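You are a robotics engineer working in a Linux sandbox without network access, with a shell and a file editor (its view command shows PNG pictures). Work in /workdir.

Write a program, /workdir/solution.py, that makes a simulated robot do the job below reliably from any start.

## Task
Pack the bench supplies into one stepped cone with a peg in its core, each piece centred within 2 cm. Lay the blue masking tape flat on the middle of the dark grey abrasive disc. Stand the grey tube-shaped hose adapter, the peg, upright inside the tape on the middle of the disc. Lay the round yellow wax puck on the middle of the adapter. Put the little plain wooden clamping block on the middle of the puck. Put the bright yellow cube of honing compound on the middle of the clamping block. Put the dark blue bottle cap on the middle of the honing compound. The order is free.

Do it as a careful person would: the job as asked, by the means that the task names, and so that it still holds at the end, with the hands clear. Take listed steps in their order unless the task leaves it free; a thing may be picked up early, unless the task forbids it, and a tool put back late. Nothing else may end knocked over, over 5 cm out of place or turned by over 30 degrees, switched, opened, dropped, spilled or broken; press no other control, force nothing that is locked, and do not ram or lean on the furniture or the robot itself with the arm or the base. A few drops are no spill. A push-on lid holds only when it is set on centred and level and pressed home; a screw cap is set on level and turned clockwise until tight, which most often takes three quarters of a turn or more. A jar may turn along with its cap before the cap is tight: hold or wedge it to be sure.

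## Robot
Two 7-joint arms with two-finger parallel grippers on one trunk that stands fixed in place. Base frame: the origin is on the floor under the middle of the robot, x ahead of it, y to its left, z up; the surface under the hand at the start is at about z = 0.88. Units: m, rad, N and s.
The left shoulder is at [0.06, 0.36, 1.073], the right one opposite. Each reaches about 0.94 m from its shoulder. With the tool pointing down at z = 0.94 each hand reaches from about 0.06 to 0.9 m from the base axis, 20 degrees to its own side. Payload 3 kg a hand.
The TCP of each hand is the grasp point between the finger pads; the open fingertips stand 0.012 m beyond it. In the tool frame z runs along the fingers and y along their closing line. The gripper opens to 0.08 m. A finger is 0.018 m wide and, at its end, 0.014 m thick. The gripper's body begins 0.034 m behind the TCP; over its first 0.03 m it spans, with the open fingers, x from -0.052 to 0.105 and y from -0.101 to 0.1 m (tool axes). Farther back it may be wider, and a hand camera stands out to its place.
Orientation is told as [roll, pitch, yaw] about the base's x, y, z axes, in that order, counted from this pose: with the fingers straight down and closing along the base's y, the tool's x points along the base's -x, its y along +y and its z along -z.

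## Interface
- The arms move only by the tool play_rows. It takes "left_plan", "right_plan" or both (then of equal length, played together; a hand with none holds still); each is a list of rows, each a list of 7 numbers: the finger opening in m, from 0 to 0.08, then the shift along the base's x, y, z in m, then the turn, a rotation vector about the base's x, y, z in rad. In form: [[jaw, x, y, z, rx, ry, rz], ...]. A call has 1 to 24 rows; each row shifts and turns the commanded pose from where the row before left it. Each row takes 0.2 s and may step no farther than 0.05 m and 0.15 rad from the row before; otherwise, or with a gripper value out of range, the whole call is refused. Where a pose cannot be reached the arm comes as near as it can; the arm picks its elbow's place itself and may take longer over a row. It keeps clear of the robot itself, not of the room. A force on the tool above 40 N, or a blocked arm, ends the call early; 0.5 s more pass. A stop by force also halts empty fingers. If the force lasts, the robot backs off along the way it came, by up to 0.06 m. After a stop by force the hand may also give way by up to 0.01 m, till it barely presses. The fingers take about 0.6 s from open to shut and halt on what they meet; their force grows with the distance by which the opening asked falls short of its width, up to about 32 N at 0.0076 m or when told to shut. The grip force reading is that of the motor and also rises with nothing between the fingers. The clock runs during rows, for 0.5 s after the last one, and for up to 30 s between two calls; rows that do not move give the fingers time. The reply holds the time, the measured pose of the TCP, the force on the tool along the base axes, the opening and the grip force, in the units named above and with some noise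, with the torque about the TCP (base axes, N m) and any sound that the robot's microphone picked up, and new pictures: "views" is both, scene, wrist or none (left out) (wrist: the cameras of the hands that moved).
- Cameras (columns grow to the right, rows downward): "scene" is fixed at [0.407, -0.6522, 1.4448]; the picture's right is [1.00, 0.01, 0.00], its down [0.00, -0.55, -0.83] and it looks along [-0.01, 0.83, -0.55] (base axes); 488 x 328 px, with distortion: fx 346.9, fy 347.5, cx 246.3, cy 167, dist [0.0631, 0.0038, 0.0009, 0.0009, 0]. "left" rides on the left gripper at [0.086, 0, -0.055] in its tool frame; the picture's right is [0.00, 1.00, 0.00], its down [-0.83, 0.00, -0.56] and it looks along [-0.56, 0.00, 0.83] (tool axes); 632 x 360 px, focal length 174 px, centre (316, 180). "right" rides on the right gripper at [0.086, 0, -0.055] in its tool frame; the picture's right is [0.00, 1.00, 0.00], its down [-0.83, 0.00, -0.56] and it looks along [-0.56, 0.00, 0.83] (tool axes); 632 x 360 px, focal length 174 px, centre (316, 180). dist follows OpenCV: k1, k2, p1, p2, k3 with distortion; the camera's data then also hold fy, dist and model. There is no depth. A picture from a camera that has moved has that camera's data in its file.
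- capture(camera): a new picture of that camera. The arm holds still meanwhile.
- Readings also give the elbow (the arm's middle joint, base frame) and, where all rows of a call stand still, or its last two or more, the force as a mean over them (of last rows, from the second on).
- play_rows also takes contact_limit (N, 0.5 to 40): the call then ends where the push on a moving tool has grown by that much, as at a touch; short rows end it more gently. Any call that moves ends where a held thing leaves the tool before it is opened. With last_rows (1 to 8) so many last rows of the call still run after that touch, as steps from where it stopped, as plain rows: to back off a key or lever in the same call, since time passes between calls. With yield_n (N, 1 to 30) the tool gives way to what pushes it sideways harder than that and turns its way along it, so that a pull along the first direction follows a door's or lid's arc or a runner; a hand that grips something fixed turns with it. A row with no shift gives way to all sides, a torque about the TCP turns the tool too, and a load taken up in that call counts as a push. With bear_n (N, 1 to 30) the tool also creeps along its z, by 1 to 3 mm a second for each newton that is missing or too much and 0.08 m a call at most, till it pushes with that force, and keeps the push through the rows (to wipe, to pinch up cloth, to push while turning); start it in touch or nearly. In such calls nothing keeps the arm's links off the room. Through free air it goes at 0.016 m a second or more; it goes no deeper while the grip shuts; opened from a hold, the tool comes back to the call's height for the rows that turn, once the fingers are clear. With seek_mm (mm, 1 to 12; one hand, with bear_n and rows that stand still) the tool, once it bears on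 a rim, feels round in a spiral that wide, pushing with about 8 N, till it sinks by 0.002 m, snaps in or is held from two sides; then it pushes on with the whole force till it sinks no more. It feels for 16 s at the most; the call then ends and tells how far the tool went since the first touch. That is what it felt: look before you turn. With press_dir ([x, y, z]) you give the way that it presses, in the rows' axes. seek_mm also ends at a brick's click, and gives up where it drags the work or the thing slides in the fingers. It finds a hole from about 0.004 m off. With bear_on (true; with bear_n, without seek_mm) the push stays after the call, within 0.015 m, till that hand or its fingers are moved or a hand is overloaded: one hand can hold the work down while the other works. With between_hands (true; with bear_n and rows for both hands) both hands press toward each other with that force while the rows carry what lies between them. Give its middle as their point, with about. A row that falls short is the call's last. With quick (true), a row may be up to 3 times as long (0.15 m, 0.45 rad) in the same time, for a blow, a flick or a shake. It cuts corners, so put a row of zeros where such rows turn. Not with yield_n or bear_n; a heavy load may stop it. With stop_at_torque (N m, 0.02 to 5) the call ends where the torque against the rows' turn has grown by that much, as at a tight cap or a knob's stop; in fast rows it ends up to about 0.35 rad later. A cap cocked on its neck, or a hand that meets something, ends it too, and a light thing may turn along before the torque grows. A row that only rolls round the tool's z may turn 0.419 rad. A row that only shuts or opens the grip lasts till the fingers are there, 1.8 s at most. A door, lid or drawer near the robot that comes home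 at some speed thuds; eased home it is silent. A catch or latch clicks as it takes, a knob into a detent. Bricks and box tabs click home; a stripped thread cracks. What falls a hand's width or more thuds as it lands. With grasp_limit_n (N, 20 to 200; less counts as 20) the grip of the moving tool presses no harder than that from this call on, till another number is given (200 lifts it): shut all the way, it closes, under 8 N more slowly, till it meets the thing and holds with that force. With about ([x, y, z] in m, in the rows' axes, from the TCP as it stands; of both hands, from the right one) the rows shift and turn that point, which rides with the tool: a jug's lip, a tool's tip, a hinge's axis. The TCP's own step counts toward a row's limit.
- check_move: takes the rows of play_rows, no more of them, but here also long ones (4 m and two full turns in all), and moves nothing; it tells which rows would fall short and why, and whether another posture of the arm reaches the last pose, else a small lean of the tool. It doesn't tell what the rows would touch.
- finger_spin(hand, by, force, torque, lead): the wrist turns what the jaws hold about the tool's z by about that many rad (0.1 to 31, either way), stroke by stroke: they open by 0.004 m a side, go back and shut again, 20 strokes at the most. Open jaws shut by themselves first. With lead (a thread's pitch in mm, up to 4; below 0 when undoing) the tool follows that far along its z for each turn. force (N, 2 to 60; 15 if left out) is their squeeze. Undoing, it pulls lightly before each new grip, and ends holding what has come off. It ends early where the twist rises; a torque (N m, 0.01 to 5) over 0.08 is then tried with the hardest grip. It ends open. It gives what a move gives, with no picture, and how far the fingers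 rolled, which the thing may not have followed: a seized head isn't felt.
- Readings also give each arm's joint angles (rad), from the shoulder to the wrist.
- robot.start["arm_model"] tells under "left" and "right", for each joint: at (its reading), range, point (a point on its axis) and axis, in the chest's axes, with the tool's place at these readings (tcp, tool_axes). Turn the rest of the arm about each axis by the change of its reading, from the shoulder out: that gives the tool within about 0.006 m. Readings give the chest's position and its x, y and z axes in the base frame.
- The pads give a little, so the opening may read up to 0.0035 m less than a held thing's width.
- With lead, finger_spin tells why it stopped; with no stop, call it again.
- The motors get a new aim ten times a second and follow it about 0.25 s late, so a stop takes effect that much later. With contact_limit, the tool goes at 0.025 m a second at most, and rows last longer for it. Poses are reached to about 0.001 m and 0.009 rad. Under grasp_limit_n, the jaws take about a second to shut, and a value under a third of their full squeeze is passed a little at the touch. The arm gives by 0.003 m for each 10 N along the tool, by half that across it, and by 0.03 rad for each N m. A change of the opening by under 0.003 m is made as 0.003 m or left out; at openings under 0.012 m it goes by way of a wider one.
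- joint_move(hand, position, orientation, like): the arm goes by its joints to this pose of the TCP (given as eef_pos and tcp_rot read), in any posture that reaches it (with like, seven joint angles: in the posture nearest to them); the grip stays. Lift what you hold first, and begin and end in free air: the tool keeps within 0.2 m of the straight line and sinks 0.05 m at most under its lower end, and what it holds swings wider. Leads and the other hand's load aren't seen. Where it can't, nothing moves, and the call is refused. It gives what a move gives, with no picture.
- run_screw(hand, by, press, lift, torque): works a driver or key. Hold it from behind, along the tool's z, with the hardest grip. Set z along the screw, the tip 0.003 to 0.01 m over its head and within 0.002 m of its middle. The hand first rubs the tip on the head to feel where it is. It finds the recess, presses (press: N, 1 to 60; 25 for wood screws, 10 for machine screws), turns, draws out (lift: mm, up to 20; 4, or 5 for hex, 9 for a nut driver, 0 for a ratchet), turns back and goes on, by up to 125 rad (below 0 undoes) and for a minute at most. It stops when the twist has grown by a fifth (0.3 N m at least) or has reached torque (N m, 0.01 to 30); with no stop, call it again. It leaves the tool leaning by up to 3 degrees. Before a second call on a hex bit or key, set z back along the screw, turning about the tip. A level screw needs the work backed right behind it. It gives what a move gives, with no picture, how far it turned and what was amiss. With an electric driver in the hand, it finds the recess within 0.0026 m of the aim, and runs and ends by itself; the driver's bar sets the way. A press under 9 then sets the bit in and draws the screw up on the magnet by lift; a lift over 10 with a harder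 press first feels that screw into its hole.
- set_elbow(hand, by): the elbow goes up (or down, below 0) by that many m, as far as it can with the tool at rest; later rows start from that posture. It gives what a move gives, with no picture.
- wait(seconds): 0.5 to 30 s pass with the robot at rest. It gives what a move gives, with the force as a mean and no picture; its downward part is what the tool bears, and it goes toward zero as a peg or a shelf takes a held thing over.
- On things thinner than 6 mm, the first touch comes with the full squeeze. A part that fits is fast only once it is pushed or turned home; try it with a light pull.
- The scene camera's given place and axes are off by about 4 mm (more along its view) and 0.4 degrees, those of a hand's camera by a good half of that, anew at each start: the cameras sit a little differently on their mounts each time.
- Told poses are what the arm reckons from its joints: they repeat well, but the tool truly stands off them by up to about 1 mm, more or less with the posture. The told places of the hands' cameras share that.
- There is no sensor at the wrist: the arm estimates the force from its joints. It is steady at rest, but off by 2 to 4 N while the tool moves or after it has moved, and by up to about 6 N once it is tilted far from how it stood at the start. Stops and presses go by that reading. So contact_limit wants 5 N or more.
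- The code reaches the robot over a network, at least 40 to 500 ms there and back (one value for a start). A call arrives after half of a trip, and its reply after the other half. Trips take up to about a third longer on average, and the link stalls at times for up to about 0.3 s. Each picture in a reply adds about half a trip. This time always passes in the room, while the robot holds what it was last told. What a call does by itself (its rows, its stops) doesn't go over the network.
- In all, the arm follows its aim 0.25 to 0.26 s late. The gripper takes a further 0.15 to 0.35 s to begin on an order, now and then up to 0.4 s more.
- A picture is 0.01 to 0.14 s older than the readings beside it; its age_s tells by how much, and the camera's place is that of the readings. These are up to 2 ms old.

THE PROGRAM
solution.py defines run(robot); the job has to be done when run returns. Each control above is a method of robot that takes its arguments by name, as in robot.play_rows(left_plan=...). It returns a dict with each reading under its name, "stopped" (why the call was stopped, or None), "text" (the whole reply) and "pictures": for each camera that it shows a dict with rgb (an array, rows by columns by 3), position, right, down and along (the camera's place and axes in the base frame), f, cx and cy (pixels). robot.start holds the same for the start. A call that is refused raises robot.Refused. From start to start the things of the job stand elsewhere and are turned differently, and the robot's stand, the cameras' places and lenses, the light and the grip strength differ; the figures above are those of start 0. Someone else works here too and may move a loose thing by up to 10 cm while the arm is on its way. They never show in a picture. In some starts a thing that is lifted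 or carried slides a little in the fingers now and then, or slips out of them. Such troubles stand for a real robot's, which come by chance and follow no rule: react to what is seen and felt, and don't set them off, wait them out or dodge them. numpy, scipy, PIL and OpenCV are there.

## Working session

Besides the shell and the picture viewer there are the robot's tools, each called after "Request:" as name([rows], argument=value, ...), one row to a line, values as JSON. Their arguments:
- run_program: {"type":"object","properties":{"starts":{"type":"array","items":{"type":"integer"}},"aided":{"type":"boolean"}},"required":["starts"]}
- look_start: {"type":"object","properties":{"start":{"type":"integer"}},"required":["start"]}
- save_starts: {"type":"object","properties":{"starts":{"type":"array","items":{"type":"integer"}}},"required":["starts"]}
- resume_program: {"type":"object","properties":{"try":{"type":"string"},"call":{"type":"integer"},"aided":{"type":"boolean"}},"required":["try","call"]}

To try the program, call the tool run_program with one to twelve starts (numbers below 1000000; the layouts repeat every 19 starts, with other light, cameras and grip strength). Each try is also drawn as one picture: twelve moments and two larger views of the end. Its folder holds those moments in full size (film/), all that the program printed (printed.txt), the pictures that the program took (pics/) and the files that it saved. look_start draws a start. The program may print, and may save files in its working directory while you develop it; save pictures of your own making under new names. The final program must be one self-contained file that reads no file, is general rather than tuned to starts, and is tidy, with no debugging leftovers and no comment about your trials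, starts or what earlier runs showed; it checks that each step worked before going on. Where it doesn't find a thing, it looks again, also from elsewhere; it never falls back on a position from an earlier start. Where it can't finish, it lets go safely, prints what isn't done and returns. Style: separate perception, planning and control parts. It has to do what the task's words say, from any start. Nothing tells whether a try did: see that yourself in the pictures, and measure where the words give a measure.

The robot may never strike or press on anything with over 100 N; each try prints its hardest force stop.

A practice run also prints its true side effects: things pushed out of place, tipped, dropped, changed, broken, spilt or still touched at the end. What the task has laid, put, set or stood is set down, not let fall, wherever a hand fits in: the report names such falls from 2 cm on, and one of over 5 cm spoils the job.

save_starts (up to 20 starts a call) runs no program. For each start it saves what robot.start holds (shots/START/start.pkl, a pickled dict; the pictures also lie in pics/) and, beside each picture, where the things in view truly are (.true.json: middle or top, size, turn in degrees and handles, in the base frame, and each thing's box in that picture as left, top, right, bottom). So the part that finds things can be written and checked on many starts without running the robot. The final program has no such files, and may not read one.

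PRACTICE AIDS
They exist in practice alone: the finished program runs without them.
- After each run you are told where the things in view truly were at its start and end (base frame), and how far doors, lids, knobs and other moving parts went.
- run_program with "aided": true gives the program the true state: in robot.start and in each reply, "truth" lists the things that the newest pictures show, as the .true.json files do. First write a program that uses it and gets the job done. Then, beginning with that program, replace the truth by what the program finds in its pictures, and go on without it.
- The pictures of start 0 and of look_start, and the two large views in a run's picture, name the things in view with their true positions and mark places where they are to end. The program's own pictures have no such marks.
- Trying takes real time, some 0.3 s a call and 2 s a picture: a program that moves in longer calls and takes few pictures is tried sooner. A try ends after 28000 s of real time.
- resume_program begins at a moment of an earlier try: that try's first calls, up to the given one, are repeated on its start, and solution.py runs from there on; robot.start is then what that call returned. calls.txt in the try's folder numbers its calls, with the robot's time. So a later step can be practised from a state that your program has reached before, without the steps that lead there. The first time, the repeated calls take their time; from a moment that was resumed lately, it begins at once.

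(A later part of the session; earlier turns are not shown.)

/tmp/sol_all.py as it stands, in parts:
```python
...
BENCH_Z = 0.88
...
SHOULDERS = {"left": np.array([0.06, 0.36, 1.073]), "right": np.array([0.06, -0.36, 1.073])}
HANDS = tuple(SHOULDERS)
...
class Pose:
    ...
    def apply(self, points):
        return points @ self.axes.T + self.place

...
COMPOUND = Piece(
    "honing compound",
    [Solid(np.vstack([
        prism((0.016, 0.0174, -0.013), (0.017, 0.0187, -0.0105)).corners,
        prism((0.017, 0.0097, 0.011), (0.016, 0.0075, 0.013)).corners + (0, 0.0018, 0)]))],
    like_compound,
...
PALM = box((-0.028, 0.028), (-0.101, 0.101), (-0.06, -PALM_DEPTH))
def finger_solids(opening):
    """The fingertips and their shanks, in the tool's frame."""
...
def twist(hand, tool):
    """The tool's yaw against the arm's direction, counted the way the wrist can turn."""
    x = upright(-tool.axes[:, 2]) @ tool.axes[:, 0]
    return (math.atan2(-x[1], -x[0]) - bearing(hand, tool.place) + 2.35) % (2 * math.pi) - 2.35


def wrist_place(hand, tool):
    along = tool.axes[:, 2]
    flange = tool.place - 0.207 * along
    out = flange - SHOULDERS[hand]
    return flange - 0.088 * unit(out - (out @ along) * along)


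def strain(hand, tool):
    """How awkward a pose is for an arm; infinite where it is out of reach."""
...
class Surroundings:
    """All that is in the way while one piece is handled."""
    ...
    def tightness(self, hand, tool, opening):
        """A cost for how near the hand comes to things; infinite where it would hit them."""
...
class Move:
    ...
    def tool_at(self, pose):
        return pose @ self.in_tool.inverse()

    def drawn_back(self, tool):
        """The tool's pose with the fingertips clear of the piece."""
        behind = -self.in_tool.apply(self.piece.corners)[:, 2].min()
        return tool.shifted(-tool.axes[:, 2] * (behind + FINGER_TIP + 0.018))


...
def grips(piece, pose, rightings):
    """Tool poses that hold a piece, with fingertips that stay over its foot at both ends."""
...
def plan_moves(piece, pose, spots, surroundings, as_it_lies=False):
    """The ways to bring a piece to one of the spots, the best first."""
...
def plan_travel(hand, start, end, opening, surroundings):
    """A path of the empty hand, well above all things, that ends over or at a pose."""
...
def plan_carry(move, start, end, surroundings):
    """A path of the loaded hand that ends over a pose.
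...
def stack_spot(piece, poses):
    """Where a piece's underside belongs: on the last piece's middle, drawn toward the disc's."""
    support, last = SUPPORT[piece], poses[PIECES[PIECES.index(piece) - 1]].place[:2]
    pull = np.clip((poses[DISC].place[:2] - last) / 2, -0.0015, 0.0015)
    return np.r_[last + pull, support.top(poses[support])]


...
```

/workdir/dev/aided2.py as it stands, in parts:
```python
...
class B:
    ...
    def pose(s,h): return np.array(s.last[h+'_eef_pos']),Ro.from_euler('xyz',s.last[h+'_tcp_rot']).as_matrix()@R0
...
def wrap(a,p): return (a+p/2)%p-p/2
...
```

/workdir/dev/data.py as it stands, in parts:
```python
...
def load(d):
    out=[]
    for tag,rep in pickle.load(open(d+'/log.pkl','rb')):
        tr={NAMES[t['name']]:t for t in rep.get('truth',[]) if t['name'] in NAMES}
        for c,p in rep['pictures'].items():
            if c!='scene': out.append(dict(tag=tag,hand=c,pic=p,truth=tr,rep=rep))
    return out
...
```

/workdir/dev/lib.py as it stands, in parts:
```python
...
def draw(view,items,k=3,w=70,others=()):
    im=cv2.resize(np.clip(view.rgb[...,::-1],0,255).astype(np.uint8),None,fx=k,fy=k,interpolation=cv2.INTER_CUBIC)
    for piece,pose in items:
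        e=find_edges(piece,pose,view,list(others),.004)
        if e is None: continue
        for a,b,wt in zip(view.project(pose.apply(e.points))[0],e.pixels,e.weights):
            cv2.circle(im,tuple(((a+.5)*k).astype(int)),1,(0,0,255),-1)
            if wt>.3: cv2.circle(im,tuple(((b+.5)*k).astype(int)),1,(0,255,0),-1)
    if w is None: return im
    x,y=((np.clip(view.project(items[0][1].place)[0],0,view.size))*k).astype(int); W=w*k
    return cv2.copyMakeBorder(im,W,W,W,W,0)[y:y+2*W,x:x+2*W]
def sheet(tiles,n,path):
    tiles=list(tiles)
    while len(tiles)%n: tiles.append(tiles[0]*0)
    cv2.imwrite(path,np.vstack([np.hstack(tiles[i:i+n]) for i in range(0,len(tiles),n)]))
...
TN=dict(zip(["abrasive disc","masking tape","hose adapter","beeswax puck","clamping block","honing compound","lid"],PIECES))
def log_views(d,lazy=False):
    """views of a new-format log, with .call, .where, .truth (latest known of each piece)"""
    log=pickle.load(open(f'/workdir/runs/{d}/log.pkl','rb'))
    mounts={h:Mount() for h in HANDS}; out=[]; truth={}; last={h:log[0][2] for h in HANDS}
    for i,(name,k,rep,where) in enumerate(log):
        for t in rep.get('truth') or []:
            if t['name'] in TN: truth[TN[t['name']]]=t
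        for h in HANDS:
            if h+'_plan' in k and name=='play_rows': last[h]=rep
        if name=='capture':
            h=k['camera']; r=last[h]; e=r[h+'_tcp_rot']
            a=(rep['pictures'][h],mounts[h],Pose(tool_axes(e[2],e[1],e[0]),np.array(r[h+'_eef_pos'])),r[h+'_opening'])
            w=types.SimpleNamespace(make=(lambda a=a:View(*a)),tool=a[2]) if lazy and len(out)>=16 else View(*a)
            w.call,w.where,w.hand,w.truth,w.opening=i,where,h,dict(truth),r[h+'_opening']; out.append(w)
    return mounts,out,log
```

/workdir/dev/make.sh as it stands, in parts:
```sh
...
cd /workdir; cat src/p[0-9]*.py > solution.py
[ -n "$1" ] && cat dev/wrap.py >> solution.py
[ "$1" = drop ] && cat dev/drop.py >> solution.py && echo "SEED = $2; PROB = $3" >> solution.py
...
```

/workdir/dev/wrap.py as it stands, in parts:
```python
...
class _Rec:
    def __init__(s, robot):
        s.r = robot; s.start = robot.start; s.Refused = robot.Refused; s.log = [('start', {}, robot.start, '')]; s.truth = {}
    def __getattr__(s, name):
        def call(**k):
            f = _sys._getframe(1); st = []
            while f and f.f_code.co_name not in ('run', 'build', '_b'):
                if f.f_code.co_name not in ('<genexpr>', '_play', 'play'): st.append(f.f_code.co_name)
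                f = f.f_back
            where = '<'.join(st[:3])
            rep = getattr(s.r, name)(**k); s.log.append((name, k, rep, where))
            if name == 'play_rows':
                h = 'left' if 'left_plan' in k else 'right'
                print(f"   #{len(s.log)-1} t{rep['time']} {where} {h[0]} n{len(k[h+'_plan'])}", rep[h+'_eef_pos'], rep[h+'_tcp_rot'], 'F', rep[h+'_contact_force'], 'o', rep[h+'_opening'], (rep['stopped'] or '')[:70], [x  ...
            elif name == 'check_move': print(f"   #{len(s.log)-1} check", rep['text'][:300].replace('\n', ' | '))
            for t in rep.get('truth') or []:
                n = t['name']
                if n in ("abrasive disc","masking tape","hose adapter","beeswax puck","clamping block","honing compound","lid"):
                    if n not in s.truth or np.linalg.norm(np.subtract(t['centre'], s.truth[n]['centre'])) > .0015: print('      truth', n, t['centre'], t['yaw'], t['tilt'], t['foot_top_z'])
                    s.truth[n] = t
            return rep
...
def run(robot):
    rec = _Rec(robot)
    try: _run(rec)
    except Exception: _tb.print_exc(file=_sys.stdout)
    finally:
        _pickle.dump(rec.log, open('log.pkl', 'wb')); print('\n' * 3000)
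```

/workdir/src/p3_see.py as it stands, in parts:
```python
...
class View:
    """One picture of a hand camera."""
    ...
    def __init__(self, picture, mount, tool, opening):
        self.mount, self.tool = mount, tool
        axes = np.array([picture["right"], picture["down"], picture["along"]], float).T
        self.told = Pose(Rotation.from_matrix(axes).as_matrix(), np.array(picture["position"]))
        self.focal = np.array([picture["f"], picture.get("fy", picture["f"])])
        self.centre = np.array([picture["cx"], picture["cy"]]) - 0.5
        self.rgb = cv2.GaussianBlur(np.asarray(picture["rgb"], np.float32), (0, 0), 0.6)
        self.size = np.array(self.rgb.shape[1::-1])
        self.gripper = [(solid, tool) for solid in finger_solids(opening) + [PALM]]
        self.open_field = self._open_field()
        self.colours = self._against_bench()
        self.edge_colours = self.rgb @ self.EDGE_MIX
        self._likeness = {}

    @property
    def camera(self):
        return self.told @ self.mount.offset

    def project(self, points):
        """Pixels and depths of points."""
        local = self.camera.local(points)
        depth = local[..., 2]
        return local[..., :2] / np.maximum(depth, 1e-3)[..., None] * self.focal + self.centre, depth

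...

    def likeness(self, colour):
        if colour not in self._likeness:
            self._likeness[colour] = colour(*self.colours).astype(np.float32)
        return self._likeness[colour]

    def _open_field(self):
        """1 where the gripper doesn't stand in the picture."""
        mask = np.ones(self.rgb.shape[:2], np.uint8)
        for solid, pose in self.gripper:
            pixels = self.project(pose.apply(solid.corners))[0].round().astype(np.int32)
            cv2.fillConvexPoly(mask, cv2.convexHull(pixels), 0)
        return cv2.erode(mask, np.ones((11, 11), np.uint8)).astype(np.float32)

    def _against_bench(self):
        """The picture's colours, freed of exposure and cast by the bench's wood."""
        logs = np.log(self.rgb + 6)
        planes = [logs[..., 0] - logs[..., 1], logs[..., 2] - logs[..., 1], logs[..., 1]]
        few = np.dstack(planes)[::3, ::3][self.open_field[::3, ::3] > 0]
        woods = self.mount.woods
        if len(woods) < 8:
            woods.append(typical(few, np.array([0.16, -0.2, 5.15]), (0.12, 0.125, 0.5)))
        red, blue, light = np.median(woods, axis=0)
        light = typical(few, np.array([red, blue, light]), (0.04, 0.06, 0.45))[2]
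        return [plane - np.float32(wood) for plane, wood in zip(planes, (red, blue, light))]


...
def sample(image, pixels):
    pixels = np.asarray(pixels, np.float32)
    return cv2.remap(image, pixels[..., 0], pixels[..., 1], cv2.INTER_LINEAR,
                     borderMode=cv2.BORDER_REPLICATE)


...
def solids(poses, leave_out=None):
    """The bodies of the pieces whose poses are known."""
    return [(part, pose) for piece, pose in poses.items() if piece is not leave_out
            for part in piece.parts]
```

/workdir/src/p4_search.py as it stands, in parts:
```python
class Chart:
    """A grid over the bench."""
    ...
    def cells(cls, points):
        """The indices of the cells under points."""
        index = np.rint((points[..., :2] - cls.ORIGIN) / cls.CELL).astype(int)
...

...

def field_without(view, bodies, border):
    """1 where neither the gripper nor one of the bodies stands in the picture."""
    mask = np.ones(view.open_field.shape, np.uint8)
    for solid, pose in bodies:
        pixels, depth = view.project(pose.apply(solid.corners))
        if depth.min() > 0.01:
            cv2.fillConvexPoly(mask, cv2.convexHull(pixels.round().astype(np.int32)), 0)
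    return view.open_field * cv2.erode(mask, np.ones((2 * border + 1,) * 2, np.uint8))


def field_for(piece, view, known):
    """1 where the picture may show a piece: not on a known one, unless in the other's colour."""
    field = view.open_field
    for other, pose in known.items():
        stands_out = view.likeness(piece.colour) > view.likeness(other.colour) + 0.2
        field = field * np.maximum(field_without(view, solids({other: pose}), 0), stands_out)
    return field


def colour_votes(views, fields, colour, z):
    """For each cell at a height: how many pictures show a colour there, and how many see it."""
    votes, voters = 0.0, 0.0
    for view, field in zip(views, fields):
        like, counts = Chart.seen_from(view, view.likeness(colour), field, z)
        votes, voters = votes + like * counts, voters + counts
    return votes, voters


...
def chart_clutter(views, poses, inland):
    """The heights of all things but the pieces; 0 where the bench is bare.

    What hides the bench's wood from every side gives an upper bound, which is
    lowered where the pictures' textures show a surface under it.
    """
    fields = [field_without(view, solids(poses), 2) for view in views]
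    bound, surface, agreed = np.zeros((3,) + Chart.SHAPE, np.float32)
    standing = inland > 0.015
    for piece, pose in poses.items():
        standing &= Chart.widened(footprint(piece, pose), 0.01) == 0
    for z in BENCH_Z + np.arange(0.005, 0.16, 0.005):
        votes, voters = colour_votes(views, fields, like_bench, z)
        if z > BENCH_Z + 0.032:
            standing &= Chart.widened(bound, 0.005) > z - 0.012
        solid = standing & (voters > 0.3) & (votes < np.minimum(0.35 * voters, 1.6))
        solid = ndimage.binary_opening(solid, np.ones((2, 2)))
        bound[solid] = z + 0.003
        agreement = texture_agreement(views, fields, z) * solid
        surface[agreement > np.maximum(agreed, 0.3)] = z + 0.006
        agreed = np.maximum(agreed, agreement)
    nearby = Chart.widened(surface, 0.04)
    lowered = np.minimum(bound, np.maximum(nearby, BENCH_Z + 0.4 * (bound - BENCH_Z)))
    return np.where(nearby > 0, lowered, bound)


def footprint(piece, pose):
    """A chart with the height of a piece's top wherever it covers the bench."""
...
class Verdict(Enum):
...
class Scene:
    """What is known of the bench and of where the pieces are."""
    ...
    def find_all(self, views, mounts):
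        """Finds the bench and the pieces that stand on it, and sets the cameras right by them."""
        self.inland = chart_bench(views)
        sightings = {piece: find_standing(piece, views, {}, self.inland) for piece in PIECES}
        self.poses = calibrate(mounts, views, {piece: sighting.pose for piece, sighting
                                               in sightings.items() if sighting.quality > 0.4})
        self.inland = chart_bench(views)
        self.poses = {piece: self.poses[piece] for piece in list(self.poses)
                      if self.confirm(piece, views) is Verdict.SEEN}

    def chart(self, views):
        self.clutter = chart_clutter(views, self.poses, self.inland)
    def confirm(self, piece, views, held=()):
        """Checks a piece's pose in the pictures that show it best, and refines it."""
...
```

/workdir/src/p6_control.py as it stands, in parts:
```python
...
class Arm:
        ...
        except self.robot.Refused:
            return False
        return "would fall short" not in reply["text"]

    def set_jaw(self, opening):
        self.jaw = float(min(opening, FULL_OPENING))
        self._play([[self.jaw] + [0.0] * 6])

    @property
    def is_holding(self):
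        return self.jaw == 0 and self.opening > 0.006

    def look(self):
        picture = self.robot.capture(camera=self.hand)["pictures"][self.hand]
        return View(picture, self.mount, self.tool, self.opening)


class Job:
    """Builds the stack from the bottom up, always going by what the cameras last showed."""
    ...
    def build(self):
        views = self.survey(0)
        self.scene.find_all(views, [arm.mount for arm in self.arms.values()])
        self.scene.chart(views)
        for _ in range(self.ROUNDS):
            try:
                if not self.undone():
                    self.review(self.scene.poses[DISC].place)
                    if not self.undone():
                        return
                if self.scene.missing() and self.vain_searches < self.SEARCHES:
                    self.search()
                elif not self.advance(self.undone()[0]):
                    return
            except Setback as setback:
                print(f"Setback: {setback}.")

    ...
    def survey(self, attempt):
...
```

View /workdir/runs/010_start101/film.png

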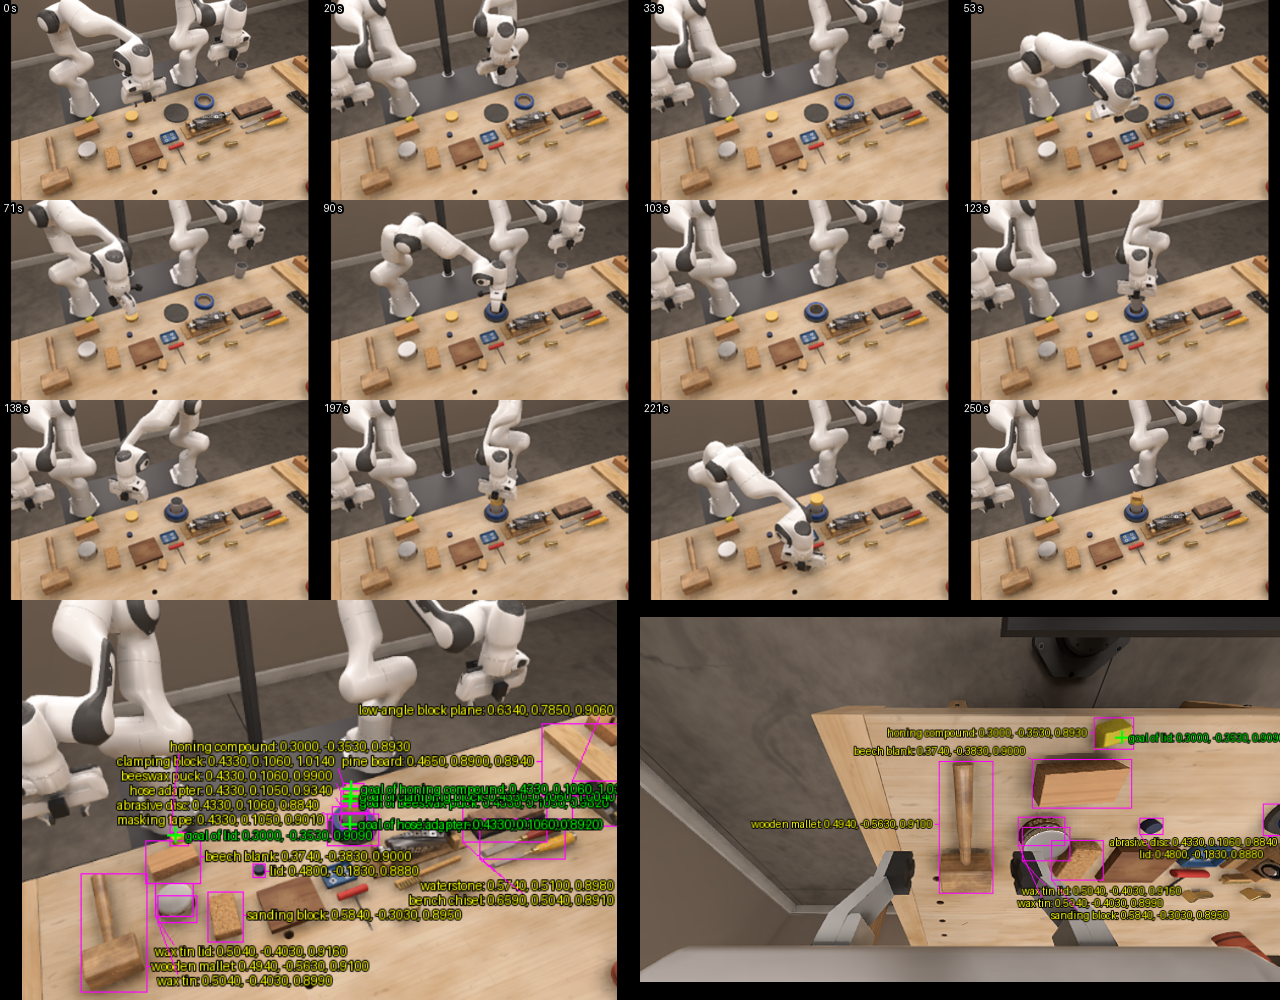

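```bash
cd /workdir && cat > /tmp/d101.py <<'E'
import sys; sys.path.insert(0,'/workdir/dev')
from replay import *
log=pickle.load(open('/workdir/runs/010_start101/log.pkl','rb'))
job=Job(R(log)); job.build()
sc=job.scene; pickle.dump((sc.poses[COMPOUND].axes,sc.poses[COMPOUND].place,sc.clutter,sc.inland),open('/tmp/s101.pkl','wb'))
print({p.name:q.place.round(3) for p,q in sc.poses.items()})
su=Surroundings(sc,COMPOUND); pose=sc.poses[COMPOUND]
print('yaw',math.degrees(math.atan2(pose.axes[1,0],pose.axes[0,0])))
mv=plan_moves(COMPOUND,pose,[stack_spot(COMPOUND,sc.poses)],su); print(len(mv))
for m in mv[:400:40]:
    g=m.tool_at(pose); arm=job.arms[m.hand]
    there=plan_travel(m.hand,arm.tool,m.drawn_back(g),m.opening,Surroundings(sc))
    carry=plan_carry(m,g,m.tool_at(m.goal),su)
    print(m.hand,round(m.cost,1),g.place.round(3),g.axes[:,2].round(2),'span %.3f tw %.2f'%(np.linalg.norm(wrist_place(m.hand,g)-SHOULDERS[m.hand]),twist(m.hand,g)),bool(there),bool(carry))
for tool,w,r,c in grips(COMPOUND,pose,[(np.eye(3),0)]):
    print(w,tool.axes[:,2].round(2),tool.axes[:,0].round(1),round(c,1),[(round(float(np.linalg.norm(wrist_place(h,tool)-SHOULDERS[h])),3),round(twist(h,tool),2),round(float(strain(h,tool)),1),round(float(su.tightness(h,tool,w+.018)),1)) for h in HANDS])
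im=np.clip((sc.clutter-BENCH_Z)/.1,0,1)*255; im=cv2.applyColorMap(im.astype(np.uint8),cv2.COLORMAP_JET); im[sc.clutter==0]=255; im[sc.inland<0]=128
for p,q in sc.poses.items(): im[footprint(p,q)>0]=0
cv2.imwrite('/tmp/c.png',cv2.resize(im[::-1,::-1],None,fx=3,fy=3,interpolation=0))
E
python3 /tmp/d101.py | cut -c1-220
```

```text
Taking the masking tape to the stack.Traceback (most recent call last):
  File "/tmp/d101.py", line 4, in <module>
    job=Job(R(log)); job.build()
                     ~~~~~~~~~^^
  File "/tmp/sol_all.py", line 1382, in build
    elif not self.advance(self.undone()[0]):
             ~~~~~~~~~~~~^^^^^^^^^^^^^^^^^^
  File "/tmp/sol_all.py", line 1404, in advance
    self.transfer(move, onto_stack=True)
    ~~~~~~~~~~~~~^^^^^^^^^^^^^^^^^^^^^^^
  File "/tmp/sol_all.py", line 1534, in transfer
    load = self.take(arm, move)
  File "/tmp/sol_all.py", line 1560, in take
    self.reach_round(arm, move, planned)
    ~~~~~~~~~~~~~~~~^^^^^^^^^^^^^^^^^^^^
  File "/tmp/sol_all.py", line 1581, in reach_round
    grip = self.aim_at(arm, move, planned)
  File "/tmp/sol_all.py", line 1589, in aim_at
    verdict = self.scene.check([arm.look()], [piece])[piece]
                                ~~~~~~~~^^
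  File "/tmp/sol_all.py", line 1348, in look
    picture = self.robot.capture(camera=self.hand)["pictures"][self.hand]
              ~~~~~~~~~~~~~~~~~~^^^^^^^^^^^^^^^^^^
  File "/workdir/dev/replay.py", line 14, in call
    if s.i%40==0: print(s.i,'rss',rss()-base,'cpu',time.process_time())
                                        ^^^^
NameError: name 'base' is not defined. Did you mean: 'False'?
```

```bash
cd /workdir && sed -i "s/^class R:/base=0\nclass R:/; s/if s.i%40==0:/if base and s.i%40==0:/" dev/replay.py && python3 /tmp/d101.py | cut -c1-220
```

```text
Taking the masking tape to the stack.
Taking the hose adapter to the stack.
Taking the wax puck to the stack.
Taking the clamping block to the stack.
{'abrasive disc': array([0.432, 0.105, 0.884]), 'honing compound': array([ 0.299, -0.353,  0.893]), 'bottle cap': array([ 0.48 , -0.183,  0.888]), 'masking tape': array([0.432, 0.105, 0.901]), 'hose adapter': array([0.43
yaw 106.74147353966535
0
0.036 [ 0.  0. -1.] [-1.  -0.3 -0. ] 0.0 [(0.665, 1.54, 0.9, inf), (0.154, 0.26, inf, inf)]
0.036 [ 0.  0. -1.] [-1.  -0.3 -0. ] 4.4 [(0.665, 1.54, 0.9, inf), (0.155, 0.26, inf, inf)]
0.036 [ 0.25  0.07 -0.97] [-0.9 -0.3 -0.3] 0.2 [(0.665, 1.54, 1.7, inf), (0.102, 0.26, inf, inf)]
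0.036 [ 0.25  0.07 -0.97] [-0.9 -0.3 -0.3] 4.6 [(0.665, 1.54, 1.7, inf), (0.1, 0.27, inf, inf)]
0.036 [-0.25 -0.07 -0.97] [-0.9 -0.3  0.3] 0.2 [(0.668, 1.54, 1.7, inf), (0.211, 0.26, inf, inf)]
0.036 [-0.25 -0.07 -0.97] [-0.9 -0.3  0.3] 4.6 [(0.669, 1.54, 1.7, inf), (0.215, 0.26, 3.3, inf)]
0.036 [ 0.48  0.14 -0.87] [-0.8 -0.2 -0.5] 0.2 [(0.668, 1.54, 2.5, inf), (0.071, 0.27, inf, inf)]
0.036 [ 0.48  0.14 -0.87] [-0.8 -0.2 -0.5] 4.6 [(0.669, 1.55, 2.5, inf), (0.065, 0.27, inf, inf)]
0.036 [-0.48 -0.14 -0.87] [-0.8 -0.2  0.5] 0.2 [(0.675, 1.54, 2.5, inf), (0.269, 0.26, 2.0, inf)]
0.036 [-0.48 -0.14 -0.87] [-0.8 -0.2  0.5] 4.6 [(0.676, 1.53, 2.5, inf), (0.274, 0.26, 2.0, inf)]
0.036 [ 0.64  0.19 -0.74] [-0.7 -0.2 -0.7] 0.3 [(0.674, 1.54, 3.1, inf), (0.077, 0.27, inf, inf)]
0.036 [ 0.64  0.19 -0.74] [-0.7 -0.2 -0.7] 4.7 [(0.674, 1.55, 3.1, inf), (0.069, 0.27, inf, inf)]
0.036 [-0.64 -0.19 -0.74] [-0.7 -0.2  0.7] 0.3 [(0.683, 1.54, 3.3, inf), (0.313, 0.26, 2.6, inf)]
0.036 [-0.64 -0.19 -0.74] [-0.7 -0.2  0.7] 4.7 [(0.684, 1.53, 3.4, inf), (0.319, 0.25, 2.5, inf)]
0.036 [ 0.  0. -1.] [1.  0.3 0. ] 0.0 [(0.665, -1.6, 1.2, inf), (0.154, 3.41, inf, inf)]
0.036 [ 0.  0. -1.] [1.  0.3 0. ] 4.4 [(0.665, -1.6, 1.2, inf), (0.155, 3.41, inf, inf)]
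0.036 [-0.25 -0.07 -0.97] [ 0.9  0.3 -0.3] 0.2 [(0.668, -1.6, 2.0, inf), (0.211, 3.4, inf, inf)]
0.036 [-0.25 -0.07 -0.97] [ 0.9  0.3 -0.3] 4.6 [(0.669, -1.61, 2.0, inf), (0.215, 3.4, inf, inf)]
0.036 [ 0.25  0.07 -0.97] [0.9 0.3 0.3] 0.2 [(0.665, -1.6, 1.9, inf), (0.102, 3.41, inf, inf)]
0.036 [ 0.25  0.07 -0.97] [0.9 0.3 0.3] 4.6 [(0.665, -1.6, 1.9, inf), (0.1, 3.41, inf, inf)]
0.036 [-0.48 -0.14 -0.87] [ 0.8  0.2 -0.5] 0.2 [(0.675, -1.6, 2.8, inf), (0.269, 3.4, inf, inf)]
0.036 [-0.48 -0.14 -0.87] [ 0.8  0.2 -0.5] 4.6 [(0.676, -1.61, 2.8, inf), (0.274, 3.4, 3.9, inf)]
0.036 [ 0.48  0.14 -0.87] [0.8 0.2 0.5] 0.2 [(0.668, -1.6, 2.7, inf), (0.071, 3.41, inf, inf)]
0.036 [ 0.48  0.14 -0.87] [0.8 0.2 0.5] 4.6 [(0.669, -1.59, 2.7, inf), (0.065, 3.41, inf, inf)]
0.036 [-0.64 -0.19 -0.74] [ 0.7  0.2 -0.7] 0.3 [(0.683, -1.61, 3.6, inf), (0.313, 3.4, inf, inf)]
0.036 [-0.64 -0.19 -0.74] [ 0.7  0.2 -0.7] 4.7 [(0.684, -1.61, 3.7, inf), (0.319, 3.4, 4.5, inf)]
0.036 [ 0.64  0.19 -0.74] [0.7 0.2 0.7] 0.3 [(0.674, -1.6, 3.4, inf), (0.077, 3.41, inf, inf)]
0.036 [ 0.64  0.19 -0.74] [0.7 0.2 0.7] 4.7 [(0.674, -1.59, 3.4, inf), (0.069, 3.41, inf, inf)]
0.038 [ 0.  0. -1.] [ 0.3 -1.   0. ] 12.0 [(0.665, 3.11, 2.2, inf), (0.154, 1.83, inf, inf)]
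0.038 [ 0.  0. -1.] [ 0.3 -1.   0. ] 16.4 [(0.665, 3.11, 2.2, inf), (0.155, 1.83, inf, inf)]
0.038 [-0.07  0.25 -0.97] [ 0.3 -0.9 -0.3] 12.2 [(0.723, 3.11, inf, inf), (0.174, 1.84, inf, inf)]
0.038 [-0.07  0.25 -0.97] [ 0.3 -0.9 -0.3] 16.6 [(0.725, 3.11, inf, inf), (0.177, 1.85, inf, inf)]
0.038 [ 0.07 -0.25 -0.97] [ 0.3 -0.9  0.3] 12.2 [(0.613, 3.11, 2.8, inf), (0.144, 1.83, inf, inf)]
0.038 [ 0.07 -0.25 -0.97] [ 0.3 -0.9  0.3] 16.6 [(0.611, 3.11, 2.8, inf), (0.146, 1.82, inf, inf)]
0.038 [-0.14  0.48 -0.87] [ 0.2 -0.8 -0.5] 12.2 [(0.783, 3.11, inf, inf), (0.203, 1.84, inf, inf)]
0.038 [-0.14  0.48 -0.87] [ 0.2 -0.8 -0.5] 16.6 [(0.787, 3.11, inf, inf), (0.207, 1.86, inf, inf)]
0.038 [ 0.14 -0.48 -0.87] [ 0.2 -0.8  0.5] 12.2 [(0.572, 3.11, 3.5, inf), (0.147, 1.83, inf, inf)]
0.038 [ 0.14 -0.48 -0.87] [ 0.2 -0.8  0.5] 16.6 [(0.568, 3.11, 3.5, inf), (0.149, 1.81, inf, inf)]
0.038 [-0.19  0.64 -0.74] [ 0.2 -0.7 -0.7] 12.3 [(0.829, 3.11, inf, inf), (0.23, 1.85, 4.3, inf)]
0.038 [-0.19  0.64 -0.74] [ 0.2 -0.7 -0.7] 16.7 [(0.835, 3.11, inf, inf), (0.234, 1.87, 4.1, inf)]
0.038 [ 0.19 -0.64 -0.74] [ 0.2 -0.7  0.7] 12.3 [(0.551, 3.11, 4.1, inf), (0.159, 1.82, inf, inf)]
0.038 [ 0.19 -0.64 -0.74] [ 0.2 -0.7  0.7] 16.7 [(0.545, 3.11, 4.1, inf), (0.161, 1.8, inf, inf)]
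0.038 [ 0.  0. -1.] [-0.3  1.   0. ] 12.0 [(0.665, -0.03, 0.4, inf), (0.154, -1.31, inf, inf)]
0.038 [ 0.  0. -1.] [-0.3  1.   0. ] 16.4 [(0.665, -0.03, 0.4, inf), (0.155, -1.31, inf, inf)]
0.038 [ 0.07 -0.25 -0.97] [-0.3  0.9 -0.3] 12.2 [(0.613, -0.03, 1.1, inf), (0.144, -1.31, inf, inf)]
0.038 [ 0.07 -0.25 -0.97] [-0.3  0.9 -0.3] 16.6 [(0.611, -0.03, 1.1, inf), (0.146, -1.32, inf, inf)]
0.038 [-0.07  0.25 -0.97] [-0.3  0.9  0.3] 12.2 [(0.723, -0.03, inf, inf), (0.174, -1.3, inf, inf)]
0.038 [-0.07  0.25 -0.97] [-0.3  0.9  0.3] 16.6 [(0.725, -0.03, inf, inf), (0.177, -1.3, inf, inf)]
0.038 [ 0.14 -0.48 -0.87] [-0.2  0.8 -0.5] 12.2 [(0.572, -0.03, 1.8, inf), (0.147, -1.31, inf, inf)]
0.038 [ 0.14 -0.48 -0.87] [-0.2  0.8 -0.5] 16.6 [(0.568, -0.03, 1.8, inf), (0.149, -1.33, inf, inf)]
0.038 [-0.14  0.48 -0.87] [-0.2  0.8  0.5] 12.2 [(0.783, -0.03, inf, inf), (0.203, -1.3, inf, inf)]
0.038 [-0.14  0.48 -0.87] [-0.2  0.8  0.5] 16.6 [(0.787, -0.03, inf, inf), (0.207, -1.28, inf, inf)]
0.038 [ 0.19 -0.64 -0.74] [-0.2  0.7 -0.7] 12.3 [(0.551, -0.03, 2.4, inf), (0.159, -1.32, inf, inf)]
0.038 [ 0.19 -0.64 -0.74] [-0.2  0.7 -0.7] 16.7 [(0.545, -0.03, 2.4, inf), (0.161, -1.34, inf, inf)]
0.038 [-0.19  0.64 -0.74] [-0.2  0.7  0.7] 12.3 [(0.829, -0.03, inf, inf), (0.23, -1.29, 4.2, inf)]
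0.038 [-0.19  0.64 -0.74] [-0.2  0.7  0.7] 16.7 [(0.835, -0.03, inf, inf), (0.234, -1.27, 3.9, inf)]
```

View /tmp/c.png

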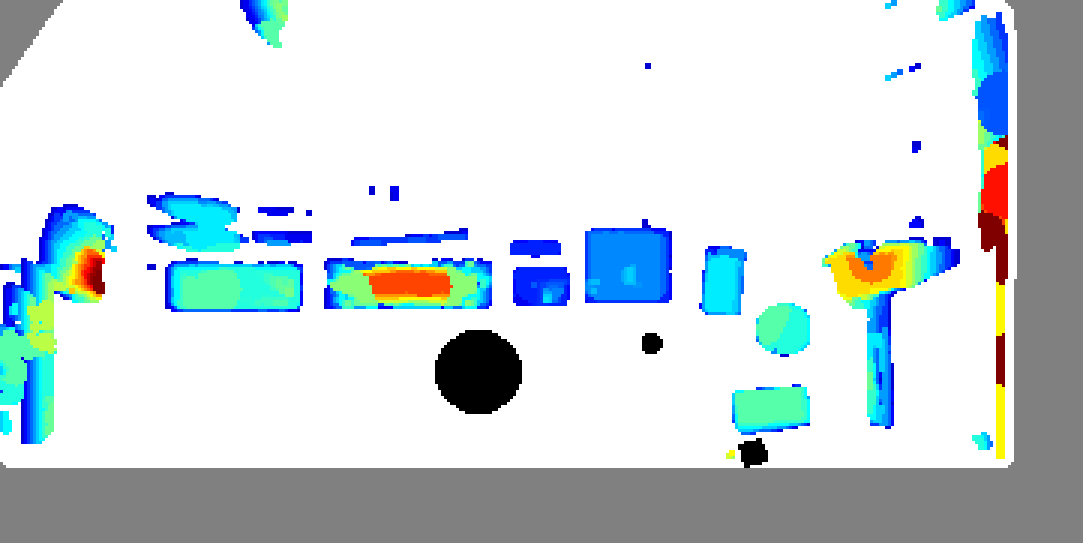

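```bash
cd /workdir && python3 - <<'E'
s=open('src/p3_see.py').read()
old=s[s.index("        self.rgb = cv2.GaussianBlur"):s.index("    @property\n    def camera")]
new='''        rgb = cv2.GaussianBlur(np.asarray(picture["rgb"], np.float32), (0, 0), 0.6)
        self.size = np.array(rgb.shape[1::-1])
        self.gripper = [(solid, tool) for solid in finger_solids(opening) + [PALM]]
        self.open_field = self.field_without(self.gripper, 5)
        self.colours = self._against_bench(rgb)
        self.edge_colours = rgb @ self.EDGE_MIX
        self._likeness = {}

'''
s=s.replace(old,new)
old=s[s.index("    def likeness(self, colour):"):s.index("        planes = [logs")]
new='''    def likeness(self, colour):
        if colour not in self._likeness:
            self._likeness[colour] = np.rint(255 * colour(*self.colours)).astype(np.uint8)
        return self._likeness[colour] * np.float32(1 / 255)

    def field_without(self, bodies, border):
        """Where none of the bodies stands in the picture."""
        mask = np.ones(self.size[::-1], np.uint8)
        for solid, pose in bodies:
            pixels, depth = self.project(pose.apply(solid.corners))
            if depth.min() > 0.002:
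                cv2.fillConvexPoly(mask, cv2.convexHull(pixels.round().astype(np.int32)), 0)
        return cv2.erode(mask, np.ones((2 * border + 1,) * 2, np.uint8)) > 0

    def on_bench(self):
        """For each pixel, the point where its line of sight comes down to the bench's level."""
        pixels = np.dstack(np.meshgrid(*map(np.arange, self.size)))
        rays = np.dstack([(pixels - self.centre) / self.focal, np.ones(pixels.shape[:2])])
        rays, eye = rays @ self.camera.axes.T, self.camera.place
        return eye + rays * (BENCH_Z - eye[2]) / np.minimum(rays[..., 2:], -1e-3)

    def _against_bench(self, rgb):
        """The picture's colours, freed of exposure and cast by the bench's wood."""
        logs = np.log(rgb + 6)
'''
s=s.replace(old,new)
s=s.replace("[self.open_field[::3, ::3] > 0]","[self.open_field[::3, ::3]]")
s=s.replace('''    return cv2.remap(image, pixels[..., 0], pixels[..., 1], cv2.INTER_LINEAR,
                     borderMode=cv2.BORDER_REPLICATE)''','''    return cv2.remap(np.asarray(image, np.float32), pixels[..., 0], pixels[..., 1],
                     cv2.INTER_LINEAR, borderMode=cv2.BORDER_REPLICATE)''')
open('src/p3_see.py','w').write(s)

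s=open('src/p4_search.py').read()
old=s[s.index("def field_without(view"):s.index("def colour_votes")]
new='''def field_for(piece, view, known):
    """Where the picture may show a piece: not on a known one, unless in another colour than its."""
    field = view.open_field
    for other, pose in known.items():
        stands_out = view.likeness(piece.colour) > view.likeness(other.colour) + 0.2
        field = field & (view.field_without(solids({other: pose}), 0) | stands_out)
    return field


'''
s=s.replace(old,new)
s=s.replace('''    fields = [field_without(view, solids(poses), 2) for view in views]
''','''    fields = [view.open_field & view.field_without(solids(poses), 2)
              & (inland[Chart.cells(view.on_bench())] > 0.005) for view in views]
''')
open('src/p4_search.py','w').write(s)

s=open('src/p6_control.py').read()
s=s.replace('''        views = self.survey(0)
        self.scene.find_all(views, [arm.mount for arm in self.arms.values()])
        self.scene.chart(views)
        for _''','''        self.scene.find_all(self.survey(0), [arm.mount for arm in self.arms.values()])
        for _''')
open('src/p6_control.py','w').write(s)
s=open('src/p4_search.py').read()
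s=s.replace('''                      if self.confirm(piece, views) is Verdict.SEEN}
''','''                      if self.confirm(piece, views) is Verdict.SEEN}
        self.chart(views)
''')
open('src/p4_search.py','w').write(s)

s=open('dev/lib.py').read()
s=s.replace("np.clip(view.rgb[...,::-1],0,255)","np.clip((view.edge_colours@np.linalg.inv(View.EDGE_MIX))[...,::-1],0,255)")
s=s.replace("def log_views(","""def load_log(d):
    out=[]
    with open(f'/workdir/runs/{d}/log.pkl','rb') as f:
        while True:
            try: x=pickle.load(f)
            except (EOFError,pickle.UnpicklingError): return out
            if isinstance(x,list): return x
            out.append(x)
def log_views(""")
s=s.replace("log=pickle.load(open(f'/workdir/runs/{d}/log.pkl','rb'))","log=load_log(d)")
open('dev/lib.py','w').write(s)
s=open('dev/replay.py').read()
s=s.replace("pickle.load(open(f'/workdir/runs/{sys.argv[1]}/log.pkl','rb'))","load_log(sys.argv[1])")
open('dev/replay.py','w').write(s)
s=open('dev/wrap.py').read()
s=s.replace("s.log = [('start', {}, robot.start, '')]; s.truth = {}","s.n = 0; s.f = open('log.pkl', 'wb'); _pickle.dump(('start', {}, robot.start, ''), s.f); s.truth = {}")
s=s.replace("s.log.append((name, k, rep, where))","s.n += 1; _pickle.dump((name, k, rep, where), s.f)")
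s=s.replace("len(s.log)-1","s.n").replace("_pickle.dump(rec.log, open('log.pkl', 'wb'));","rec.f.close();")
open('dev/wrap.py','w').write(s)
E
python3 dev/replay.py 010_start103 | tail -3
cat > /tmp/charts.py <<'E'
import sys; sys.path.insert(0,'/workdir/dev')
from lib import *
tiles=[]
for d in sys.argv[1:]:
    mounts,V,log=log_views(d,True); sc=Scene(); sc.find_all(V[:16],list(mounts.values()))
    im=np.clip((sc.clutter-BENCH_Z)/.1,0,1)*255; im=cv2.applyColorMap(im.astype(np.uint8),cv2.COLORMAP_JET); im[sc.clutter==0]=255; im[sc.inland<0]=128
    for p,q in sc.poses.items(): im[footprint(p,q)>0]=0
    tiles.append(cv2.resize(im[::-1,::-1][25:170],None,fx=2,fy=2,interpolation=0)); print(d,len(sc.poses))
sheet(tiles,2,'/tmp/c.png')
E
python3 /tmp/charts.py 010_start101 010_start102 010_start103 010_start104 010_start105 010_start106 010_start108 010_start111
```

```text
Setback: the left hand did not reach its place.
diverged at 57 play_rows check_move
peak 160.0234375 cpu 15.679913471
010_start101 7
010_start102 7
010_start103 7
010_start104 7
010_start105 7
010_start106 7
010_start108 7
010_start111 7
```

View /tmp/c.png

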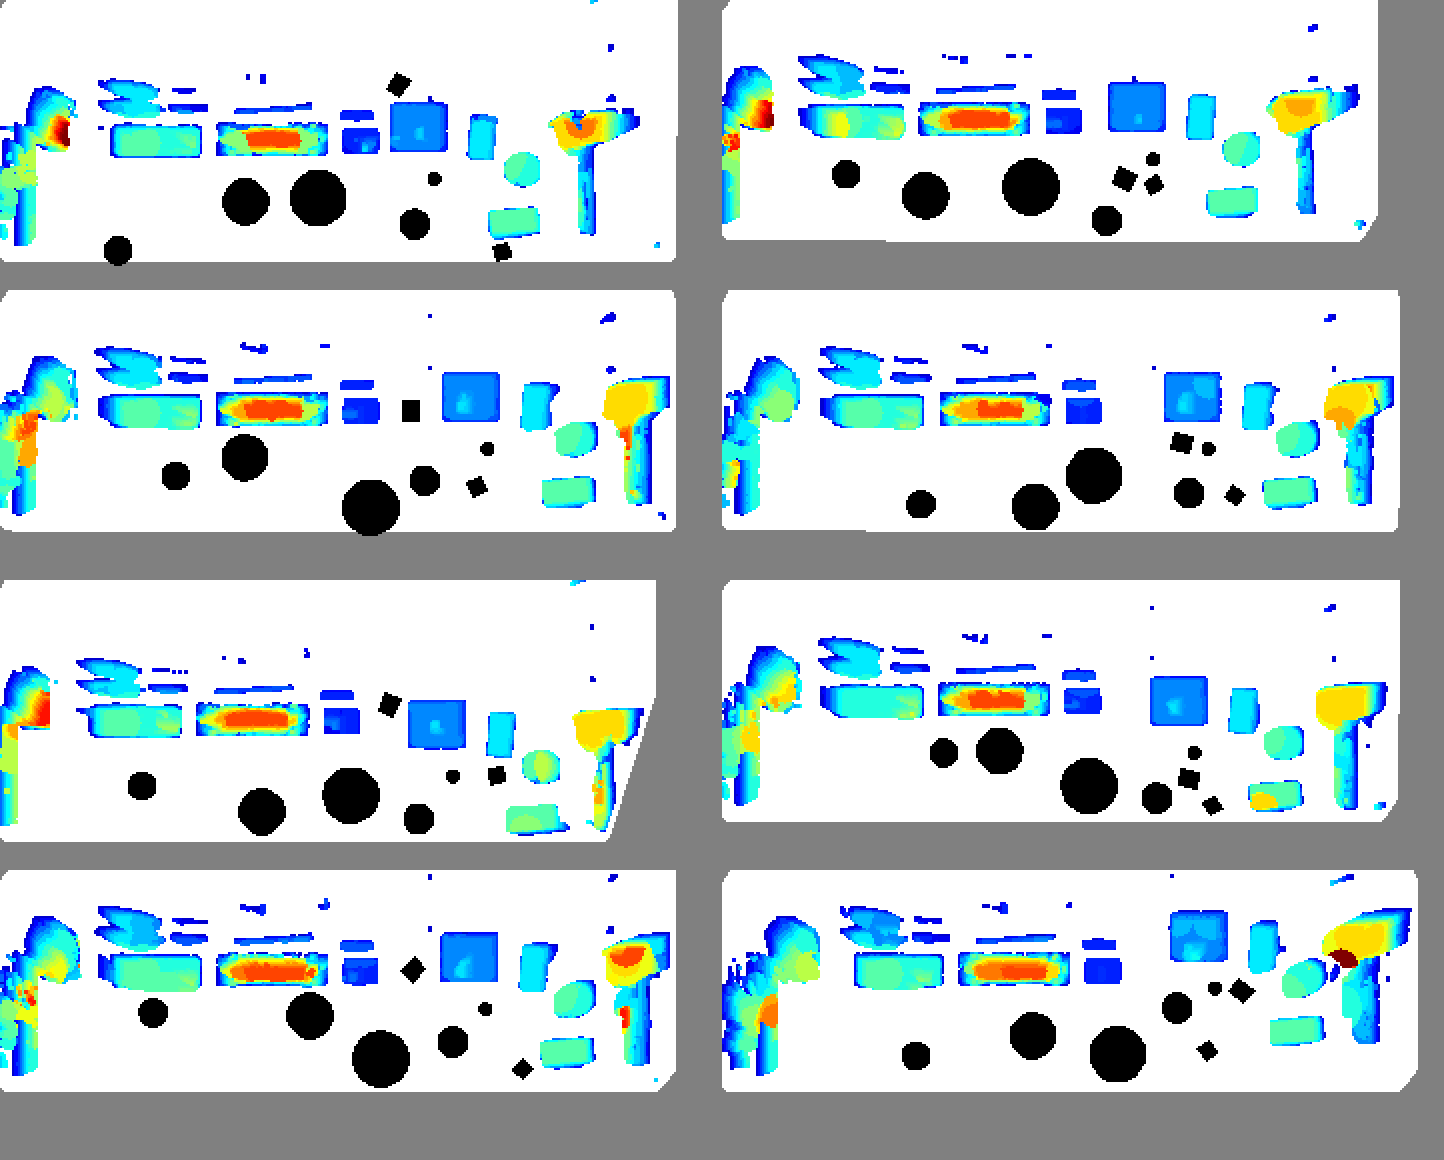

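```bash
cd /workdir && grep -h -B3 "Looking from where" runs/009_start{19,20,22}/printed.txt | grep -v truth | sed 's/follow<travel<look_from//' | cut -c1-170 | head -40
```

```text
   #53 t111.6  l n13 [0.4064, 0.0299, 1.1104] [0.004, 0.003, -0.759] F [1.0, 0.8, 0.3] o 0.036  
   #55 t115.2  l n13 [0.4053, -0.0258, 1.1099] [-0.004, -0.002, 0.738] F [-0.8, 0.6, -0.4] o 0.036  
   #57 t121.1  l n13 [0.4563, -0.0288, 1.1094] [-0.004, 0.005, 2.126] F [0.6, 0.1, -0.8] o 0.036  ['left hand out of reach, approached as far as the arm can']
Looking from where the hand is: the left hand did not reach its place.
--
   #171 t339.6  l n13 [0.3708, -0.0936, 1.1101] [0.0, -0.004, -0.962] F [-1.0, 0.6, 0.1] o 0.08  
   #173 t343.3  l n13 [0.3571, -0.1474, 1.1099] [-0.003, -0.004, 0.534] F [0.1, 0.3, -0.7] o 0.08  
   #175 t346.8  l n13 [0.4007, -0.1606, 1.11] [0.0, 0.005, 1.782] F [-1.1, 0.1, -0.6] o 0.08  ['left hand out of reach, approached as far as the arm can']
Looking from where the hand is: the left hand did not reach its place.
--
   #374 t640.2  l n13 [0.4572, 0.0671, 1.1153] [0.001, 0.0, -0.632] F [0.9, -1.8, -0.9] o 0.0542  
   #376 t643.6  l n13 [0.4633, 0.0133, 1.1122] [-0.004, 0.002, 0.864] F [-0.7, 1.3, -0.8] o 0.0542  
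   #378 t647.3  l n13 [0.5131, 0.0164, 1.1101] [0.0, -0.002, 2.222] F [0.5, -0.5, -0.6] o 0.0542  ['left hand out of reach, approached as far as the arm can']
Looking from where the hand is: the left hand did not reach its place.
--
   #486 t808.1  l n13 [0.4292, 0.0418, 1.1293] [0.005, 0.005, -0.703] F [0.3, -0.7, -0.5] o 0.0484  
   #488 t811.5  l n13 [0.4316, -0.0127, 1.1246] [-0.002, -0.002, 0.789] F [0.3, 0.5, 0.1] o 0.0484  
   #490 t815.0  l n13 [0.4827, -0.0128, 1.1222] [-0.004, 0.0, 2.162] F [0.1, -1.1, -0.1] o 0.0484  ['left hand out of reach, approached as far as the arm can']
Looking from where the hand is: the left hand did not reach its place.
--
   #211 t396.9  l n13 [0.3922, -0.1011, 1.1173] [0.0, 0.007, -0.942] F [-0.9, -0.9, -0.1] o 0.0542  
   #213 t400.7  l n13 [0.3823, -0.1544, 1.1124] [0.002, -0.005, 0.557] F [0.5, 1.3, -1.9] o 0.0542  
   #215 t404.3  l n13 [0.4239, -0.1665, 1.1099] [-0.007, 0.002, 1.772] F [-0.7, 0.7, -0.3] o 0.0542  ['left hand out of reach, approached as far as the arm can']
Looking from where the hand is: the left hand did not reach its place.
```

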